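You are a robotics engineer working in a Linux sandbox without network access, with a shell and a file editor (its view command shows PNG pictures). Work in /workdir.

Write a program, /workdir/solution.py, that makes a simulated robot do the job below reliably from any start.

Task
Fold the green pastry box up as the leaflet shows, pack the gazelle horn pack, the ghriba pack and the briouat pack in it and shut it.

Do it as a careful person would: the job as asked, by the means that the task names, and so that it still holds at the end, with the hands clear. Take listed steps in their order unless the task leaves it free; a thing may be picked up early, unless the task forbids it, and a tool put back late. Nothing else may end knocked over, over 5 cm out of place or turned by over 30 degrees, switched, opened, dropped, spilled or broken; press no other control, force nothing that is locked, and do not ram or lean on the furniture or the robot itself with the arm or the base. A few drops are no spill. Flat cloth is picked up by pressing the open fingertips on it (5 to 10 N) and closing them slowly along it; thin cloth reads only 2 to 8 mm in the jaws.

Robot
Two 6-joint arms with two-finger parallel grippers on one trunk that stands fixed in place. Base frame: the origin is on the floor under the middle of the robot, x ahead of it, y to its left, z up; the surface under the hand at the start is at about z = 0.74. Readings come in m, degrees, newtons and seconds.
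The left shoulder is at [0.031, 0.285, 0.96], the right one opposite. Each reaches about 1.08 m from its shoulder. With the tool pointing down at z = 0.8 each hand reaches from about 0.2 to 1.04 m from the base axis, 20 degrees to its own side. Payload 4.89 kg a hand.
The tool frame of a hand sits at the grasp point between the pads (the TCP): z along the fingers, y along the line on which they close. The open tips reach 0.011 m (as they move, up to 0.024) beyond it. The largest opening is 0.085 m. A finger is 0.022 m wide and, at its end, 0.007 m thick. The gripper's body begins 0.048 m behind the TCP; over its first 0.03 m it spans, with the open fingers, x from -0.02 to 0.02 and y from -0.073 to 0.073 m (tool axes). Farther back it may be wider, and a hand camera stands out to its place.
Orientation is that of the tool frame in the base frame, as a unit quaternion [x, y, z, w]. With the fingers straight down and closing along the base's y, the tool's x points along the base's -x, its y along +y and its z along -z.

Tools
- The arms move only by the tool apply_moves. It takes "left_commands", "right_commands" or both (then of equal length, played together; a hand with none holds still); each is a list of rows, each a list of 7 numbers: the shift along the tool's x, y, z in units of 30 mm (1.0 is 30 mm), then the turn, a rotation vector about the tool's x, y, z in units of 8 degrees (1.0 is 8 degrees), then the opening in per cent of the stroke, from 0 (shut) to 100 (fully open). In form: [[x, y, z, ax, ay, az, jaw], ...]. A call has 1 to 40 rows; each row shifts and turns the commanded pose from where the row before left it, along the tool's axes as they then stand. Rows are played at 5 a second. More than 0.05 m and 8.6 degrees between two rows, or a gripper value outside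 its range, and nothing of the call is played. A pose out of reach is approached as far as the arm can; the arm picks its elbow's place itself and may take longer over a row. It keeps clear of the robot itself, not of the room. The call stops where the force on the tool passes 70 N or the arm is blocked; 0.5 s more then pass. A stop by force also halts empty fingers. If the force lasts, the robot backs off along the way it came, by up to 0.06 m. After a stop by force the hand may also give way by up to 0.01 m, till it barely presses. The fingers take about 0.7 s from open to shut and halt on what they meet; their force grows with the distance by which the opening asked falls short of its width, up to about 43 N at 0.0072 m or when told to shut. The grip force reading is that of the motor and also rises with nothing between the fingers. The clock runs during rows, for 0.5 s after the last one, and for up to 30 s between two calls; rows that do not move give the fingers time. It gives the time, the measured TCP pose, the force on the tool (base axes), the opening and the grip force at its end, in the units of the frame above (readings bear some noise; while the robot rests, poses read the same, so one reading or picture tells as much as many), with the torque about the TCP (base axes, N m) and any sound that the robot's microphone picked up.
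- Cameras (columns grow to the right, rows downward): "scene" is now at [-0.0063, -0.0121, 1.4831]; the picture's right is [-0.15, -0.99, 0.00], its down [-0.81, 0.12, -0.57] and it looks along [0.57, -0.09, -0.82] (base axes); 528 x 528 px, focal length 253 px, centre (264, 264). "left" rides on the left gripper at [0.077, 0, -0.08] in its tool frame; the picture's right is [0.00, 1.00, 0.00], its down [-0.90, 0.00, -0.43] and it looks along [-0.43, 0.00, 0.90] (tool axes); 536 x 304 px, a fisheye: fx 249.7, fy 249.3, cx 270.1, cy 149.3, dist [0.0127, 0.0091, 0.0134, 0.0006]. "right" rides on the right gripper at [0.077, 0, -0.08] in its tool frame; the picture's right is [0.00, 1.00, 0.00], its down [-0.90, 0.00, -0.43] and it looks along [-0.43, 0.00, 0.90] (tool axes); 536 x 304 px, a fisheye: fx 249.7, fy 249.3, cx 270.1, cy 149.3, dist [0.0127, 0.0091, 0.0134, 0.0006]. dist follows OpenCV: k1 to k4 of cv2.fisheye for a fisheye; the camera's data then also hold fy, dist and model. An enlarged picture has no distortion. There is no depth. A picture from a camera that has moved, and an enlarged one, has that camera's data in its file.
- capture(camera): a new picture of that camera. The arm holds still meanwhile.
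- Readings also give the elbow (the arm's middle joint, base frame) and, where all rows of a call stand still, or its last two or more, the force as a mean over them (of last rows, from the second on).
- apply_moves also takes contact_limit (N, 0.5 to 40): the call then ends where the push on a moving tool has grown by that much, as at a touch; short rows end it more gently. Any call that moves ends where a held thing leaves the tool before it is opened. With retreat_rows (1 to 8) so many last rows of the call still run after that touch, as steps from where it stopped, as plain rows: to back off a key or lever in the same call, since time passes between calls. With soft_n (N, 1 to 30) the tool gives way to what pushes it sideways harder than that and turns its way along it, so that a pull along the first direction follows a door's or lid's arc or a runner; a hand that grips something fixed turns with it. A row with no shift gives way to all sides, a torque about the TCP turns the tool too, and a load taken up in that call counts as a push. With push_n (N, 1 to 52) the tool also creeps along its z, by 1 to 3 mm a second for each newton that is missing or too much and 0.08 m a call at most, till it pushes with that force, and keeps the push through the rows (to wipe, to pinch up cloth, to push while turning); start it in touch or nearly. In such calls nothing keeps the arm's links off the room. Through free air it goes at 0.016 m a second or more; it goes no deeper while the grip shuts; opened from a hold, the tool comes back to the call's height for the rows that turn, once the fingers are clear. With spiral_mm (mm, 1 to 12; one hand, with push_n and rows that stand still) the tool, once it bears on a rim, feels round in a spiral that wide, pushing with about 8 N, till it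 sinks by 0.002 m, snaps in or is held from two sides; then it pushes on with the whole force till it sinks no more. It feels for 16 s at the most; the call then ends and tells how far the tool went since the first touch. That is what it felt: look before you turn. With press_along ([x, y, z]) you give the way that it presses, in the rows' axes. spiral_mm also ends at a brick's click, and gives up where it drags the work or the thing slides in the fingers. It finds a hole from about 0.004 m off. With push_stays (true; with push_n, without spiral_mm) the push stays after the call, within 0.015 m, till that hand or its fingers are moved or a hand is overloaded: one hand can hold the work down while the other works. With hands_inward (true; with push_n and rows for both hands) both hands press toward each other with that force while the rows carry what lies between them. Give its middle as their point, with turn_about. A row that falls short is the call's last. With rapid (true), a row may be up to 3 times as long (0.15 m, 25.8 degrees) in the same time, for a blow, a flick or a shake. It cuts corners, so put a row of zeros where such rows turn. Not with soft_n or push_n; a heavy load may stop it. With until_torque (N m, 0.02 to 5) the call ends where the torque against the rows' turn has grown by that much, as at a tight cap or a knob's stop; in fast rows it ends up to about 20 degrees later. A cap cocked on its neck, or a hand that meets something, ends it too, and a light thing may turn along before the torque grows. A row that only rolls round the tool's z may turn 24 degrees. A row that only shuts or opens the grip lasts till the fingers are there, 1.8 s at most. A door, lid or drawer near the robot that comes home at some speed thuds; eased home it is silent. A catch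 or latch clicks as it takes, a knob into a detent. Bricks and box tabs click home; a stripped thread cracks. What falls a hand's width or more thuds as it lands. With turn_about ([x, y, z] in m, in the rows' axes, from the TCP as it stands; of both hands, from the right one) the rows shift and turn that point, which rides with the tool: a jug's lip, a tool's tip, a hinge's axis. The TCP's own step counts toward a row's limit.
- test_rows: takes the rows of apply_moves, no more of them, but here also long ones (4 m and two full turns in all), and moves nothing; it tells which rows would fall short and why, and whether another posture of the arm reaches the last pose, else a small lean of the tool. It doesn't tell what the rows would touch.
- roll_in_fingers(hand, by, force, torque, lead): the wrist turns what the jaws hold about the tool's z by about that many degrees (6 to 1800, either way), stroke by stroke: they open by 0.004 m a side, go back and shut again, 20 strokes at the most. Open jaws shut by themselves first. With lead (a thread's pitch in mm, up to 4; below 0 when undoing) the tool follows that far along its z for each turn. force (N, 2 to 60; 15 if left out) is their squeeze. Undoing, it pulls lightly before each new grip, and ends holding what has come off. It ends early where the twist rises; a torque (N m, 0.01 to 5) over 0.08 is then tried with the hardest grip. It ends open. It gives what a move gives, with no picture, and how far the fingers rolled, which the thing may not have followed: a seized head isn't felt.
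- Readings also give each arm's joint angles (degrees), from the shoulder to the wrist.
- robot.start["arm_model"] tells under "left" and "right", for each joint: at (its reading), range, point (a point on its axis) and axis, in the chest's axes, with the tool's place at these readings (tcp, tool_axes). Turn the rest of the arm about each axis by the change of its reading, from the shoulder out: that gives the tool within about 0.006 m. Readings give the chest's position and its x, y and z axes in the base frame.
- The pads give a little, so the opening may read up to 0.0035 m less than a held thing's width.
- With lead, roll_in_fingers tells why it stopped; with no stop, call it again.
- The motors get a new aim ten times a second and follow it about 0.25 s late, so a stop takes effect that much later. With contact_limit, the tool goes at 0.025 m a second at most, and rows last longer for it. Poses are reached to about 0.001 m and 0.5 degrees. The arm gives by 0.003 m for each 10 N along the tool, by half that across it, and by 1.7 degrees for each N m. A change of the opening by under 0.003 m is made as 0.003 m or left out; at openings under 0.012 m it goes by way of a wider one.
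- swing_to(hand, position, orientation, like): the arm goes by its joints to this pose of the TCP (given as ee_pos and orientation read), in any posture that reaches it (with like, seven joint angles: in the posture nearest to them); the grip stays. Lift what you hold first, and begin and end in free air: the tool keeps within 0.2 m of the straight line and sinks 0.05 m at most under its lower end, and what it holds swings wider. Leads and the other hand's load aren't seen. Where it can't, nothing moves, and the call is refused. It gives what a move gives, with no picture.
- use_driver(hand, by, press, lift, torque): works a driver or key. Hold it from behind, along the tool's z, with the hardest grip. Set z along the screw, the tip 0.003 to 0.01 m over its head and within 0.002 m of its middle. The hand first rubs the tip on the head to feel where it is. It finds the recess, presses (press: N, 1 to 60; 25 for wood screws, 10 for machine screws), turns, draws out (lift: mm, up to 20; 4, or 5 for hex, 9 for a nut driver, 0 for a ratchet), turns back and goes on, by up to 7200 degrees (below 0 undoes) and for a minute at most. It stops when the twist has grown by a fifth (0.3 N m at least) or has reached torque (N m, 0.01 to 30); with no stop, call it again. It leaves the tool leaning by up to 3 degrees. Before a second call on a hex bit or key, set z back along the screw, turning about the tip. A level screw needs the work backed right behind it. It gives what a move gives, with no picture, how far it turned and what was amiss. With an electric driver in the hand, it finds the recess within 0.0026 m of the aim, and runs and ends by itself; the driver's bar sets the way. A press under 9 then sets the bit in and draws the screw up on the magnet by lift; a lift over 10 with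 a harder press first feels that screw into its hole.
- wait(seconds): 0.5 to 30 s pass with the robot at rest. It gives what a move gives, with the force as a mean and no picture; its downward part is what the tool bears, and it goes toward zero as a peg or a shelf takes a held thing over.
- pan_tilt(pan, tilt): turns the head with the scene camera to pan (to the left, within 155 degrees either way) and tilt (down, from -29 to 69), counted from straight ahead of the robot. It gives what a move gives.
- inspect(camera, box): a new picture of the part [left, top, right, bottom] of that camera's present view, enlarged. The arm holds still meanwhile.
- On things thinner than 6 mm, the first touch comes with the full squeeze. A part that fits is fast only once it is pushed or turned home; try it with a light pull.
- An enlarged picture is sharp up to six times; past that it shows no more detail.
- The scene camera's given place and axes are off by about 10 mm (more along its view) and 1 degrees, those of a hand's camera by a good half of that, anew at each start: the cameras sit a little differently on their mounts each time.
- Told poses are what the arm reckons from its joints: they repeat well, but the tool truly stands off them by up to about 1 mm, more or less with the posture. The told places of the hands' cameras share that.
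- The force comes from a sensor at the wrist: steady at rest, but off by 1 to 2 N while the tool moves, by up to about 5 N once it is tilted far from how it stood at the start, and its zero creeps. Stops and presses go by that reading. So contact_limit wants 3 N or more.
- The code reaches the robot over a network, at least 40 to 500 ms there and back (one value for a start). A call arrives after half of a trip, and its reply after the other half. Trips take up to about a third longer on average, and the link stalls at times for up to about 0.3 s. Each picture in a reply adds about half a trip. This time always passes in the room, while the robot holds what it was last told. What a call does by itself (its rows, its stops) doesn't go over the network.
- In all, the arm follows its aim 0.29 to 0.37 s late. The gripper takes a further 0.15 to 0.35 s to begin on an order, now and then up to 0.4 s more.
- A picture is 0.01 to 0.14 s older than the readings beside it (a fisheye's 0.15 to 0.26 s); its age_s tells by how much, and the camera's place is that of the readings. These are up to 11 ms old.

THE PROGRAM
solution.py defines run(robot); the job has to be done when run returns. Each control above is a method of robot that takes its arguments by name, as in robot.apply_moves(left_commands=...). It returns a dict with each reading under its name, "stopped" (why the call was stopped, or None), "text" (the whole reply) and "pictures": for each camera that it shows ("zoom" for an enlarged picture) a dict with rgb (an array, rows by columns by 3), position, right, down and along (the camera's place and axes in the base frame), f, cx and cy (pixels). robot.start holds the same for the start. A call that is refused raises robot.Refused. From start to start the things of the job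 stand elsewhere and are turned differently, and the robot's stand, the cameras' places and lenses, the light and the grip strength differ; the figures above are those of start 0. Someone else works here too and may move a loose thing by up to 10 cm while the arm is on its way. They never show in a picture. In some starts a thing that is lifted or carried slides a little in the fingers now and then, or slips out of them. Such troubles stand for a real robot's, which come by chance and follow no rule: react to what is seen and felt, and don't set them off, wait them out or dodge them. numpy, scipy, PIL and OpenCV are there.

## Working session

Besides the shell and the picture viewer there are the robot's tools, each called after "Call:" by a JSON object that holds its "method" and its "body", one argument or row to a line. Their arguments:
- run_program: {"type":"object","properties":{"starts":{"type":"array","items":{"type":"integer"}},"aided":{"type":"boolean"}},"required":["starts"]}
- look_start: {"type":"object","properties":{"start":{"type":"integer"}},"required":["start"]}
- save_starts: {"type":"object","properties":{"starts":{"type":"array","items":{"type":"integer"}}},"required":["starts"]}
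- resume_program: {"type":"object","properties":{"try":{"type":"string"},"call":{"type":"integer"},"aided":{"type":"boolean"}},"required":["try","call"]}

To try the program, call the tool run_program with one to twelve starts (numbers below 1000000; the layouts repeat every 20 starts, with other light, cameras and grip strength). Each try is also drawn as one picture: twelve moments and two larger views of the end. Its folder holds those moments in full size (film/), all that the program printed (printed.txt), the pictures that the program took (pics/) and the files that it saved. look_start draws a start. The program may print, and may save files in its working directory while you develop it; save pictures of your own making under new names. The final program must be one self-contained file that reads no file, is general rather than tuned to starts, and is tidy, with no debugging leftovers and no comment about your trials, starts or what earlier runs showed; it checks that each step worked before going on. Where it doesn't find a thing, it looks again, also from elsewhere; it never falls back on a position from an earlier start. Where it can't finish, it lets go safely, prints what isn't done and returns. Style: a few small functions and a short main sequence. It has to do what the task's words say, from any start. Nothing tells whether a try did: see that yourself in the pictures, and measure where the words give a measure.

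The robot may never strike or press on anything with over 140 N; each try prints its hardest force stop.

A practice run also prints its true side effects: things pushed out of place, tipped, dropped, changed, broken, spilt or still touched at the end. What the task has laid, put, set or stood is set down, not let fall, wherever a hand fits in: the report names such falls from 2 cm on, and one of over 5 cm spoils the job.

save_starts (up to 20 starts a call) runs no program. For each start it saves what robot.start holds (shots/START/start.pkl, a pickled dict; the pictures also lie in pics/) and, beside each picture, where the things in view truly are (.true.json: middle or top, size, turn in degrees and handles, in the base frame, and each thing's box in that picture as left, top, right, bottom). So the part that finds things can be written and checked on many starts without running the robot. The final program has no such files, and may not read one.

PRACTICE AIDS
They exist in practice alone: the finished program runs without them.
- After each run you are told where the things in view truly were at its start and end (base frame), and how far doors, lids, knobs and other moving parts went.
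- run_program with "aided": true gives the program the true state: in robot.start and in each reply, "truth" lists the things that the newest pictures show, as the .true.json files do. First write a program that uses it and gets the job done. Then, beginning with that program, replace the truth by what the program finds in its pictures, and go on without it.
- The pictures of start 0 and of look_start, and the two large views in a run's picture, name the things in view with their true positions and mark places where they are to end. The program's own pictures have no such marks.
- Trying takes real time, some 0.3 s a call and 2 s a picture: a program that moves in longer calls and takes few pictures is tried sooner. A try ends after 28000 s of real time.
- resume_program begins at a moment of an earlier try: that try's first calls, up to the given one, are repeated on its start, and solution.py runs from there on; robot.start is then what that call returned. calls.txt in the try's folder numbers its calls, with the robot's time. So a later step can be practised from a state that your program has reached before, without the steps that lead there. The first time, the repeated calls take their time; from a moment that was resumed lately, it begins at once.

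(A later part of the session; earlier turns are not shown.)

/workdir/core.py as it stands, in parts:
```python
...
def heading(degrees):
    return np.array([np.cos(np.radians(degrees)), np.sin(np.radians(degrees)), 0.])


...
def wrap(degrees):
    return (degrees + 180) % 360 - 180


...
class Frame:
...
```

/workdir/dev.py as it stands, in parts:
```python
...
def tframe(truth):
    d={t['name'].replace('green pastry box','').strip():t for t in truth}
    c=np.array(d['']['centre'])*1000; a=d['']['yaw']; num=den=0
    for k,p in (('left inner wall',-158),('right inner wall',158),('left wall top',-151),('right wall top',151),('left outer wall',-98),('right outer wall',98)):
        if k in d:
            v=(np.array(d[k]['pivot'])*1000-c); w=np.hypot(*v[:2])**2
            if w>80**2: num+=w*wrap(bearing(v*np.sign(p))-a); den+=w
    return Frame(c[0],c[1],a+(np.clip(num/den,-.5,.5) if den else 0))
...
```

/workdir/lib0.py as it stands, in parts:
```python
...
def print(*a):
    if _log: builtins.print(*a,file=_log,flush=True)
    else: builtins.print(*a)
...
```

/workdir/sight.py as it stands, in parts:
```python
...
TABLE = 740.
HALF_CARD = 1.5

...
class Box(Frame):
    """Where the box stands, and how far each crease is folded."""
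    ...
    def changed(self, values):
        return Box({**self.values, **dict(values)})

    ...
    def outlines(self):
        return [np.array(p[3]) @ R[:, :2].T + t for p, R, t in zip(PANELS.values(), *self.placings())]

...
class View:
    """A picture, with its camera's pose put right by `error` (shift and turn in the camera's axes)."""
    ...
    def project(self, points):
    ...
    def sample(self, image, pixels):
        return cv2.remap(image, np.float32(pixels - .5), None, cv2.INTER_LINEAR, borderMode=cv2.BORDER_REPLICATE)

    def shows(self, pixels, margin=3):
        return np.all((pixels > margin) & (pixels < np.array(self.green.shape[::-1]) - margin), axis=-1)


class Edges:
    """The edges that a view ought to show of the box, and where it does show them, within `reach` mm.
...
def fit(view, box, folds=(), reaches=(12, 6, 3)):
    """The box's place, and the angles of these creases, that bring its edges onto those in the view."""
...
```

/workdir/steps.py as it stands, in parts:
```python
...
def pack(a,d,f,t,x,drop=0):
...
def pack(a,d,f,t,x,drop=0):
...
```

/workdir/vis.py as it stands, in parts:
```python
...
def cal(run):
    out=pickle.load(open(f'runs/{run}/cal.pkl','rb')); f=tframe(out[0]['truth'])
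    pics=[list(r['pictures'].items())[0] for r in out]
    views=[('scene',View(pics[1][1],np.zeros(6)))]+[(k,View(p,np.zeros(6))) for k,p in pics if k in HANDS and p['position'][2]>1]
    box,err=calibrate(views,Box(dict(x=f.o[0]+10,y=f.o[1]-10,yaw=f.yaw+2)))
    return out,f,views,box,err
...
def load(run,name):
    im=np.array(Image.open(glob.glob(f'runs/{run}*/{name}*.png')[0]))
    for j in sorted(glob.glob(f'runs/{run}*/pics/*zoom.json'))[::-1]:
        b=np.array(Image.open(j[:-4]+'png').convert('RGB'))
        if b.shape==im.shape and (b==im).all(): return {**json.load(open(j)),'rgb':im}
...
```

```bash
cd /workdir; cat >> sight.py <<'E'


def agreement(view, box):
    """The share of the box's edges that the view shows where they ought to be."""
    found = Edges(view, box, 2).found
    return found.sum() / max(len(found), 60)


class Top:
    """What a view shows of a level plane, as from straight above: rows run along x, columns along y."""

    def __init__(self, view, centre, size, step, height=0):
        self.x, self.y = (c + np.arange(-(s // (2 * step)), s // (2 * step) + 1) * step for c, s in zip(centre, size))
        x, y = np.meshgrid(self.x, self.y, indexing='ij')
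        self.step, self.points = step, np.stack([x, y, np.full(x.shape, TABLE + height)], -1)
        pixels = view.project(self.points)
        self.rgb, self.green, self.tan = (view.sample(image, pixels) for image in (view.rgb, view.green, view.tan))
        self.shown = view.shows(pixels) & (self.rgb.sum(-1) > 60)
        self.green -= np.percentile(self.green[self.shown], 30) if self.shown.any() else 0
        self.plain = self.shown & (self.green < .06)
        self.tan -= np.median(self.tan[self.plain]) if self.plain.any() else 0

    def paint(self, polygons):
        mask = np.zeros(self.shown.shape, np.uint8)
        for polygon in polygons:
            cells = (polygon[:, 1::-1] - (self.y[0], self.x[0])) / self.step
            cv2.fillPoly(mask, [np.int32(np.round(cells * 16))], 1, shift=4)
        return mask

    def clearance(self, blocked):
        return cv2.distanceTransform(np.uint8(~blocked), cv2.DIST_L2, 5) * self.step


def search(view, box, centre, size, turns):
    """The box moved to where its silhouette covers most green, anywhere in this area and turned by one of these."""
    top, frame = Top(view, centre, size, 4), Top(view, box.o, (900, 900), 4)
    green = np.float32(np.clip(top.green / .12, 0, 1) - .5) * top.shown
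    best = (-np.inf, box)
    for turn in turns:
        turned = box.changed({'yaw': wrap(box.yaw + turn)})
        shadow = frame.paint([view.eye + (p - view.eye) * (TABLE - view.eye[2]) / (p[:, 2:] - view.eye[2])
                              for p in turned.outlines()])
        kernel = np.float32(2 * shadow) - cv2.dilate(shadow, np.ones((11, 11), np.uint8))
        score = cv2.filter2D(green, -1, kernel, borderType=cv2.BORDER_CONSTANT)
        i, j = np.unravel_index(score.argmax(), score.shape)
        if score[i, j] > best[0]:
            best = score[i, j], turned.changed({'x': top.x[i], 'y': top.y[j]})
    return best[1]


class Table:
    """Where the table's top is bare or bears only loose things, its front edge, and the foot of the leaflet."""

    def __init__(self, view):
        self.top = top = Top(view, (660, 0), (840, 1400), 4)
        middle = top.plain & (abs(top.points[..., 0] - 620) < 110) & (abs(top.points[..., 1]) < 500)
        light = top.rgb.sum(-1) / np.median(top.rgb.sum(-1)[middle])
        floor = cv2.blur(top.tan - np.median(top.tan[middle]), (3, 3)) > .035
        ahead = top.plain & (abs(top.points[..., 1]) < 400)
        share = (floor & ahead).sum(1) / np.maximum(ahead.sum(1), 1)
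        self.edge = top.x[np.argmax(np.cumsum(share - .5))] + 20
        white = cv2.erode(np.uint8((light > 1.5) & ahead & (top.points[..., 0] > self.edge + 300)), np.ones((5, 5), np.uint8))
        rows = np.flatnonzero(white.sum(1) >= 3)
        self.foot = top.x[rows[0]] - 16 if len(rows) else self.edge + 400
        band = (top.x > self.edge + 30) & (top.x < self.edge + 300)
        beside = np.mean(floor[band] | ~top.shown[band], 0) - .6
        half = len(top.y) // 2
        self.right = top.y[np.argmax(np.cumsum(beside[:half]))]
        self.left = top.y[-1 - np.argmax(np.cumsum(beside[:half:-1]))]

    def inside(self, points, margin):
        x, y = points[..., 0], points[..., 1]
        back = np.where(abs(y) < 340, self.foot, self.edge + 600)
        return (x > self.edge + margin) & (x < back - margin) & (y > self.right + margin) & (y < self.left - margin)


def pack_scores(top, yaws):
    """For each place, how well a pack's gold tray fits there, and at which of these turns."""
    warm = np.float32(np.clip((top.tan - .02) / .05, 0, 1) * top.shown)
    cells = np.arange(-(66 // top.step), 66 // top.step + 1) * top.step
    x, y = np.meshgrid(cells, cells, indexing='ij')
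    scores = []
    for yaw in yaws:
        c, s, _ = heading(yaw)
        beyond = np.maximum(abs(x * c + y * s) - PACK[1] / 2, abs(y * c - x * s) - PACK[0] / 2)
        within, near = (np.clip((edge - beyond) / 3 + .5, 0, 1) for edge in (1, 10))
        kernel = within / within.sum() - .7 * (near - within) / (near - within).sum()
        scores.append(cv2.filter2D(warm, -1, np.float32(kernel), borderType=cv2.BORDER_CONSTANT))
    return np.max(scores, 0), np.asarray(yaws)[np.argmax(scores, 0)]


def spot_packs(top, allowed):
    """Frames, with x along their length, of all that looks like a pack."""
    scores, yaws = pack_scores(top, np.arange(0, 180, 10))
    scores[~allowed] = 0
    packs = []
    while scores.max() > .45:
        at = np.unravel_index(scores.argmax(), scores.shape)
        packs.append(Frame(*top.points[at][:2], yaws[at]))
        scores[np.linalg.norm(top.points - top.points[at], axis=-1) < 45] = 0
    return packs


def fit_pack(view, near, height=0, within=30):
    """The exact frame of a pack that lies about `near`, its foot at `height`; None if there is none."""
    for step, reach, turns in ((3, within, np.arange(-90, 90, 6)), (1, 6, np.arange(-6, 7))):
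        top = Top(view, near.o, [2 * reach + 170] * 2, step, height + TRAY)
        scores, yaws = pack_scores(top, near.yaw + turns)
        scores[np.linalg.norm(top.points[..., :2] - near.o[:2], axis=-1) > reach] = 0
        at = np.unravel_index(scores.argmax(), scores.shape)
        near = Frame(*top.points[at][:2], yaws[at])
    return near if scores.max() > .55 else None


def pack_looks(view, pack):
    """How much the pastries in this pack look like each kind: pale horns, dark rounds or orange triangles."""
    top = Top(view, pack.o, (200, 200), 2, 12)
    along, across, _ = np.moveaxis((top.points - pack.o) @ pack.R, -1, 0)
    inside = (abs(along) < 34) & (abs(across) < 15)
    light = np.median(top.rgb.sum(-1)[inside]) / np.median(top.rgb.sum(-1)[top.plain])
    tan = np.median(top.tan[inside])
    return light, tan
E
sed -i 's/^HALF_CARD = 1.5/HALF_CARD = 1.5\nPACK = (45, 91, 19)\nTRAY = 5/' sight.py
cat > t_tab.py <<'E'
from vis import *
ims=[]
for s in range(20):
    st=pickle.load(open(f'shots/{s}/start.pkl','rb')); T=json.load(open(f'shots/{s}/pics/000_scene.true.json'))['things']
    v=View(st['pictures']['scene'],np.zeros(6)); t0=time.time(); b=search(v,Box(dict(x=600,y=0,yaw=0)),(620,0),(800,1100),range(0,360,5)); b=fit(v,b,reaches=(20,10,6)); t=Table(v); f=tframe(T)
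    top=Top(v,(660,0),(840,1400),3,TRAY); P=spot_packs(top,t.inside(top.points,15)); o=[]
    for p in P:
        q=min([q for q in T if q['name'].endswith('pack')],key=lambda q:np.linalg.norm(np.array(q['centre'])*1000-p.o)); o.append('%s %.0f (%.2f %.2f)'%(q['name'][:3],np.linalg.norm((np.array(q['centre'])*1000-p.o)[:2]),*pack_looks(v,p)))
    print(s,(b.o-f.o)[:2].round(),round(wrap(b.yaw-f.yaw)),t.edge,t.foot,t.left,t.right,*sorted(o),round(time.time()-t0,1))
    im=np.uint8(t.top.rgb); im[cv2.morphologyEx(np.uint8(t.inside(t.top.points,0)),cv2.MORPH_GRADIENT,np.ones((2,2)))>0]=(255,0,0); ims.append(im[::-1,::-1])
Image.fromarray(np.vstack([np.hstack(ims[i:i+5]) for i in range(0,20,5)])).save('pics/m.png')
for s in (18,9,12):
    out,f,views,box,err=cal(f'048_start{s}'); T=[t for t in out[0]['truth'] if t['name'].endswith('pack')]
    for r in out[2:]:
        k,p=list(r['pictures'].items())[0]
        if k!='zoom' and p['position'][2]>1: continue
        v=View(p,err['scene' if k=='zoom' else k]); t=min(T,key=lambda t:np.linalg.norm(v.project(np.array(t['centre'])*1000)-np.array(v.green.shape[::-1])/2))
        g=Frame(*np.array(t['centre'][:2])*1000,t['yaw']+90); p=fit_pack(v,Frame(g.o[0]+10,g.o[1]-8,0)); print(k,t['name'][:3],(p.o-g.o)[:2],(p.yaw-g.yaw+90)%180-90,np.array(pack_looks(v,p)),end=' | ')
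    print()
E
python3 t_tab.py
```

```text
0 [1. 1.] 1 444 960 700 -700 bri 10 (0.97 0.35) gaz 8 (1.45 0.19) ghr 420 (0.59 0.16) ghr 6 (1.12 0.13) 0.6
1 [-2.  3.] -1 336 788 700 -700 bri 22 (1.10 0.31) bri 283 (0.58 0.16) bri 293 (0.70 0.14) bri 344 (0.67 0.14) bri 347 (0.49 0.17) gaz 16 (1.38 0.19) ghr 11 (1.15 0.11) 0.6
2 [ 2. 24.] 2 444 984 700 -700 bri 31 (0.98 0.35) bri 50 (0.93 0.29) gaz 21 (1.40 0.19) gaz 320 (0.99 -0.01) gaz 321 (1.02 -0.00) gaz 328 (1.10 -0.02) gaz 390 (0.88 0.03) gaz 392 (1.02 0.00) gaz 400 (0.98 0.01) ghr 36 (1.04 0.11) 0.6
3 [-8. 17.] 0 476 948 700 -700 bri 22 (0.92 0.36) gaz 19 (1.47 0.17) gaz 361 (0.60 0.16) gaz 379 (0.49 0.16) ghr 26 (1.04 0.10) 0.6
4 [  2. -18.] -1 440 944 700 -700 bri 11 (1.07 0.34) gaz 13 (1.35 0.21) ghr 20 (1.01 0.13) ghr 391 (0.71 0.16) ghr 413 (0.84 0.03) ghr 432 (0.80 0.02) 0.6
5 [ 3. -5.] -1 392 920 700 -700 bri 10 (1.04 0.33) gaz 14 (1.43 0.19) gaz 40 (1.10 0.16) ghr 4 (1.10 0.12) ghr 420 (0.57 0.14) ghr 425 (0.53 0.15) 0.6
6 [-2. -5.] 0 440 888 700 -700 bri 4 (1.08 0.34) gaz 2 (1.47 0.18) ghr 11 (1.10 0.12) 0.5
7 [8. 4.] 0 444 896 700 -700 bri 8 (0.91 0.36) gaz 5 (1.31 0.19) ghr 426 (0.51 0.17) ghr 429 (0.50 0.16) ghr 434 (0.54 0.14) ghr 7 (1.17 0.10) 0.6
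8 [-13. -18.] -1 384 832 628 -700 bri 28 (0.93 0.36) gaz 19 (1.44 0.19) ghr 17 (1.06 0.10) 0.5
9 [9. 8.] 0 348 812 700 -692 bri 10 (0.89 0.38) gaz 16 (1.36 0.20) ghr 12 (0.88 0.10) 0.5
10 [-30. -13.] 0 412 880 700 -700 bri 39 (0.93 0.37) gaz 34 (1.35 0.19) gaz 403 (0.77 0.09) gaz 424 (0.94 0.01) ghr 35 (1.14 0.09) 0.6
11 [-24.  12.] 0 368 864 620 -700 bri 26 (1.04 0.34) gaz 32 (1.25 0.19) ghr 22 (1.13 0.10) 0.6
12 [14. -4.] 0 352 836 700 -668 bri 13 (1.04 0.34) bri 55 (0.99 0.20) gaz 12 (1.44 0.19) ghr 10 (1.01 0.12) 0.6
13 [-3. -0.] -1 340 868 700 -700 bri 12 (0.91 0.42) bri 46 (1.01 0.24) gaz 11 (1.32 0.19) ghr 14 (1.15 0.12) ghr 436 (0.48 0.18) ghr 439 (0.58 0.18) 0.6
14 [10. -2.] 1 444 908 700 -700 bri 38 (0.99 0.39) bri 7 (0.95 0.31) gaz 13 (1.41 0.19) ghr 486 (0.69 0.13) ghr 518 (0.62 0.13) ghr 9 (1.00 0.13) 0.6
15 [-16. -25.] 0 476 952 700 -700 bri 20 (0.95 0.41) bri 51 (0.91 0.34) gaz 21 (1.32 0.20) ghr 28 (1.15 0.12) ghr 411 (0.50 0.15) 0.6
16 [ 17. -10.] 0 456 956 700 -700 bri 15 (1.05 0.30) gaz 18 (1.42 0.17) ghr 18 (1.04 0.11) ghr 408 (0.95 0.01) ghr 421 (0.94 0.01) ghr 439 (1.02 0.00) 0.6
17 [-2.  3.] 0 492 972 700 -700 bri 12 (0.93 0.37) bri 37 (1.00 0.12) gaz 3 (1.38 0.18) ghr 402 (0.70 0.13) ghr 407 (0.95 0.01) ghr 438 (0.69 0.13) ghr 480 (0.95 0.01) ghr 486 (1.05 -0.00) ghr 6 (1.11 0.13) 0.6
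18 [23. 28.] 0 460 892 700 -700 bri 36 (0.90 0.36) bri 46 (0.98 0.15) gaz 33 (1.33 0.19) ghr 26 (1.04 0.11) ghr 50 (1.14 0.12) 0.6
19 [ 7. -9.] 0 352 764 700 -700 bri 18 (1.12 0.33) gaz 437 (0.54 0.21) gaz 460 (0.46 0.21) gaz 9 (1.47 0.19) ghr 14 (1.11 0.12) 0.6
zoom gaz [2. 1.] 0.0 [1.42 0.19] | zoom ghr [1. 0.] -1.0 [1.02 0.11] | zoom bri [0. 2.] 1.0 [0.91 0.38] | left ghr [2. 1.] 0.0 [1.11 0.08] | right gaz [1. 1.] 0.0 [1.55 0.17] | right bri [1. 0.] 0.0 [1.   0.33] | 
zoom gaz [1. 0.] 0.0 [1.45 0.2 ] | zoom ghr [ 1. -1.] 0.0 [0.76 0.11] | zoom bri [ 1. -1.] 1.0 [0.88 0.45] | left ghr [0. 1.] 1.0 [1.04 0.1 ] | right gaz [ 1. -2.] 0.0 [1.5  0.17] | right bri [ 0. -2.] 1.0 [0.94 0.36] | 
zoom gaz [2. 1.] 1.0 [1.56 0.18] | zoom ghr [1. 0.] 0.0 [0.99 0.12] | zoom bri [2. 1.] -1.0 [1.   0.37] | left ghr [ 1. -1.] 0.0 [1.1  0.08] | right gaz [ 1. -1.] 0.0 [1.38 0.17] | right bri [1. 0.] 1.0 [1.01 0.24] | 
```

View /workdir/pics/m.png

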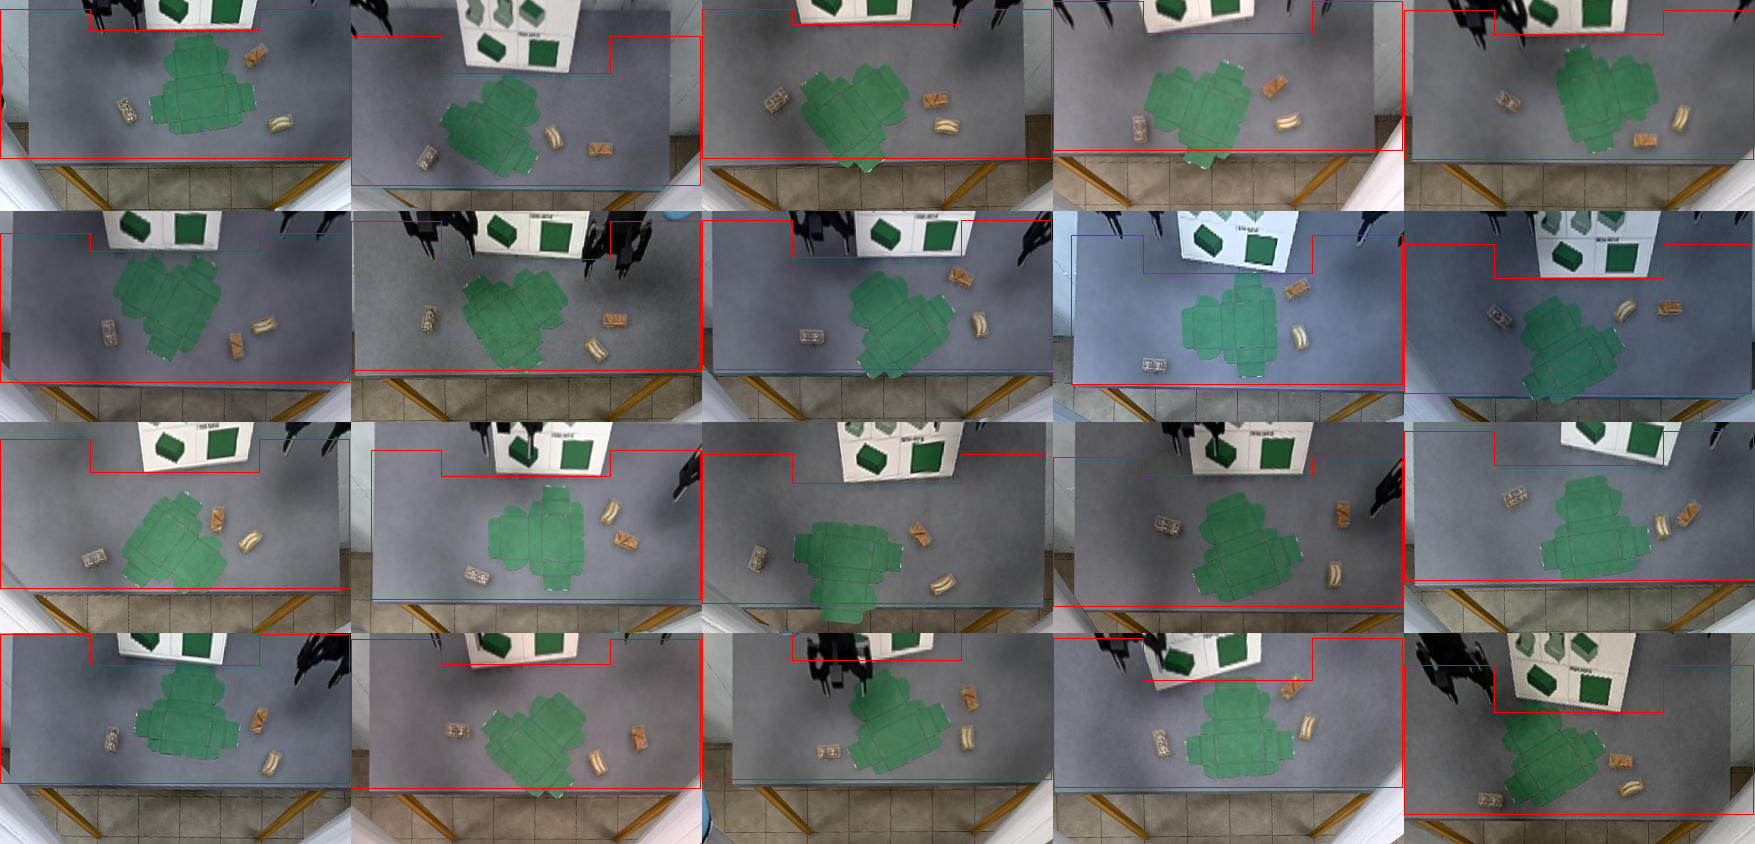

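```bash
cd /workdir; ls; wc -l core.py sight.py steps.py dev.py vis.py; cat core.py
```

```text
__pycache__
calls.sh
core.py
dev.py
geo.py
lib0.py
mont.py
pics
rect.py
runs
shots
show.sh
sight.py
solution.py
start0
steps.py
steps_047.py
t_cal.py
t_fit.py
t_tab.py
vis.py
  177 core.py
  362 sight.py
  346 steps.py
   52 dev.py
   32 vis.py
  969 total
import numpy as np
from scipy.spatial.transform import Rotation

HANDS = ('left', 'right')
SIDE = {'left': 1, 'right': -1}
UP = np.array([0., 0., 1.])


def rot(axis, degrees):
    axis = np.eye(3)['xyz'.index(axis)] if isinstance(axis, str) else np.asarray(axis, float)
    return Rotation.from_rotvec(axis * np.radians(degrees)).as_matrix()


def heading(degrees):
    return np.array([np.cos(np.radians(degrees)), np.sin(np.radians(degrees)), 0.])


def bearing(v):
    return np.degrees(np.arctan2(v[1], v[0]))


def wrap(degrees):
    return (degrees + 180) % 360 - 180


def attitude(camera, lean=0, toward=0):
    """Fingers down, the hand camera on the side `camera`, the wrist leant over to the side `toward`."""
    x = heading(camera)
    return rot(heading(toward + 90), lean) @ np.column_stack([x, np.cross(-UP, x), -UP])


def finger_length(gap):
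    return np.sqrt(57.15 ** 2 - (gap / 2 - 6.2) ** 2) - 32.8


class Pose:
    def __init__(self, p, R, gap):
        self.p, self.R, self.gap = np.array(p, float), R, gap

    def moved(self, shift):
        return Pose(self.p + shift, self.R, self.gap)

    def with_gap(self, gap):
        return Pose(self.p, self.R, gap)


class Frame:
    def __init__(self, x, y, yaw, z=740.):
        self.o, self.yaw, self.R = np.array([x, y, z], float), yaw, rot('z', yaw)

    def point(self, p):
        return self.o + self.R @ np.asarray(p, float)

    def local(self, p):
        return self.R.T @ (p - self.o)

    def pose(self, p, R, gap=0, at=(0, 0, 0)):
        R = self.R @ R
        return Pose(self.point(p) - R @ (np.array(at) + [0, 0, finger_length(gap)]), R, gap)


class Trouble(Exception):
    pass


class Arms:
    def __init__(self, robot):
        self.robot, self.reply, self.aim, self.clicks = robot, robot.start, {}, 0
        for hand in HANDS:
            self.aim[hand] = self.measured(hand)

    def measured(self, hand):
        r = self.reply
        return Pose(np.array(r[hand + '_ee_pos']) * 1000, Rotation.from_quat(r[hand + '_orientation']).as_matrix(),
                    min(85., r[hand + '_grip_width'] * 1000))

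    def tip(self, hand, at=(0, 0, 0)):
        m = self.measured(hand)
        return m.p + m.R @ (np.array(at) + [0, 0, finger_length(m.gap)])

    def force(self, hand):
        return np.array(self.reply[hand + '_ft_force'])

    def rows(self, hand, path, step, turn):
        at, rows = self.aim[hand], []
        for goal in path:
            spin = Rotation.from_matrix(at.R.T @ goal.R).as_rotvec(degrees=True)
            n = int(max(np.linalg.norm(goal.p - at.p) / step, np.linalg.norm(spin) / turn) - 1e-6) + 1
            for i in range(n):
                R = at.R @ Rotation.from_rotvec(spin * i / n, degrees=True).as_matrix()
                row = [*(R.T @ (goal.p - at.p) / n / 30), *(spin / n / 8), np.clip(goal.gap / .85, 0, 100)]
                rows.append([float(v) for v in row])
            at = goal
        return rows

    def move(self, paths, step=40, turn=8, **options):
        rows = {hand: self.rows(hand, path, step, turn) for hand, path in paths.items()}
        count = max(map(len, rows.values()))
        for r in rows.values():
            r += [[0.] * 6 + r[-1][6:]] * (count - len(r))
        for i in range(0, count, 40):
            self.reply = self.robot.apply_moves(**{h + '_commands': r[i:i + 40] for h, r in rows.items()}, **options)
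            self.clicks += sum(line.count('click') for line in self.reply['text'].split('\n') if line.startswith('heard'))
            short = 'out of reach' in self.reply['text']
            if self.reply['stopped'] or short:
                break
        for hand, path in paths.items():
            if self.reply['stopped'] or short or 'push_n' in options:
                self.aim[hand] = self.measured(hand).with_gap(path[-1].gap)
            else:
                self.aim[hand] = path[-1]
        if short or (self.reply['stopped'] and 'contact_limit' not in options):
            raise Trouble(self.reply['stopped'] or [l for l in self.reply['text'].split('\n') if 'out of reach' in l][0])
        return bool(self.reply['stopped'])

    def go(self, hand, *path, **options):
        return self.move({hand: path}, **options)

    def shift(self, hand, by, **options):
        return self.go(hand, self.aim[hand].moved(np.asarray(by, float)), **options)

    def jaws(self, hand, gap):
        self.go(hand, self.aim[hand].with_gap(gap))
        return self.measured(hand).gap

    def feel(self, hand, way, newtons=3.5, step=2):
        return self.shift(hand, way, step=step, contact_limit=newtons)

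    def split(self, hand, pose):
        """A pose's lean (as a rotation vector) and its turn, counted from the camera facing the arm's foot."""
        z = -pose.R[:, 2]
        axis = np.cross(UP, z)
        lean = axis / max(np.linalg.norm(axis), 1e-9) * np.arccos(np.clip(z[2], -1, 1))
        camera = bearing(Rotation.from_rotvec(-lean).apply(pose.R[:, 0]))
        home = bearing(np.array([60, 420 if hand == 'left' else -420, 0]) - pose.p - 242 * z) + (-12 if hand == 'right' else 12)
        return lean, home + wrap(camera - home) + (360 if home < 0 else 0)

    def route(self, hand, goal, height):
        """Up, over at `height` (of the TCP) while turning the way that the wrist allows, and down."""
        start = self.aim[hand]
        (l0, c0), (l1, c1) = self.split(hand, start), self.split(hand, goal)
        a, b = start.p.copy(), goal.p.copy()
        a[2], b[2] = max(a[2], height), max(b[2], height)
        n = int(max(np.linalg.norm(b - a) / 45, np.hypot(c1 - c0, np.degrees(np.linalg.norm(l1 - l0))) / 7.5)) + 1
        path = [Pose(a, start.R, start.gap)]
        for t in np.arange(1, n + 1) / n:
            R = Rotation.from_rotvec(l0 + t * (l1 - l0)).as_matrix() @ attitude(c0 + t * (c1 - c0))
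            path.append(Pose(a + t * (b - a), R, goal.gap))
        return path + [goal]

    def travel(self, height, **goals):
        self.move({hand: self.route(hand, goal, height) for hand, goal in goals.items()}, step=46, turn=8.4)
        off = {hand: [goal] for hand, goal in goals.items() if self.settle(hand, goal) > 1}
        if off:
            self.move(off)

    def settle(self, hand, goal=None):
        """In free air: take the measured pose as the aim; gives its distance from `goal`."""
        goal, now = goal or self.aim[hand], self.measured(hand)
        self.aim[hand] = now.with_gap(goal.gap)
        return np.linalg.norm(now.p - goal.p) + 2 * np.degrees(Rotation.from_matrix(now.R.T @ goal.R).magnitude())

    def press(self, hand, way, newtons, rows=8, **options):
        at = self.aim[hand]
        self.go(hand, *[at] * rows, push_n=newtons, press_along=list(at.R.T @ way), **options)

    def withdraw(self, hand, by, gap=None):
        at = self.aim[hand].moved(np.asarray(by, float))
        at = at if gap is None else at.with_gap(gap)
        try:
            self.go(hand, at, step=20)
        except Trouble:
            self.go(hand, at, step=20)
        self.settle(hand)

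    def park(self, *hands):
        self.travel(930, **{h: Pose((500, 430 * SIDE[h], 930), attitude(180), self.aim[h].gap) for h in hands})
```

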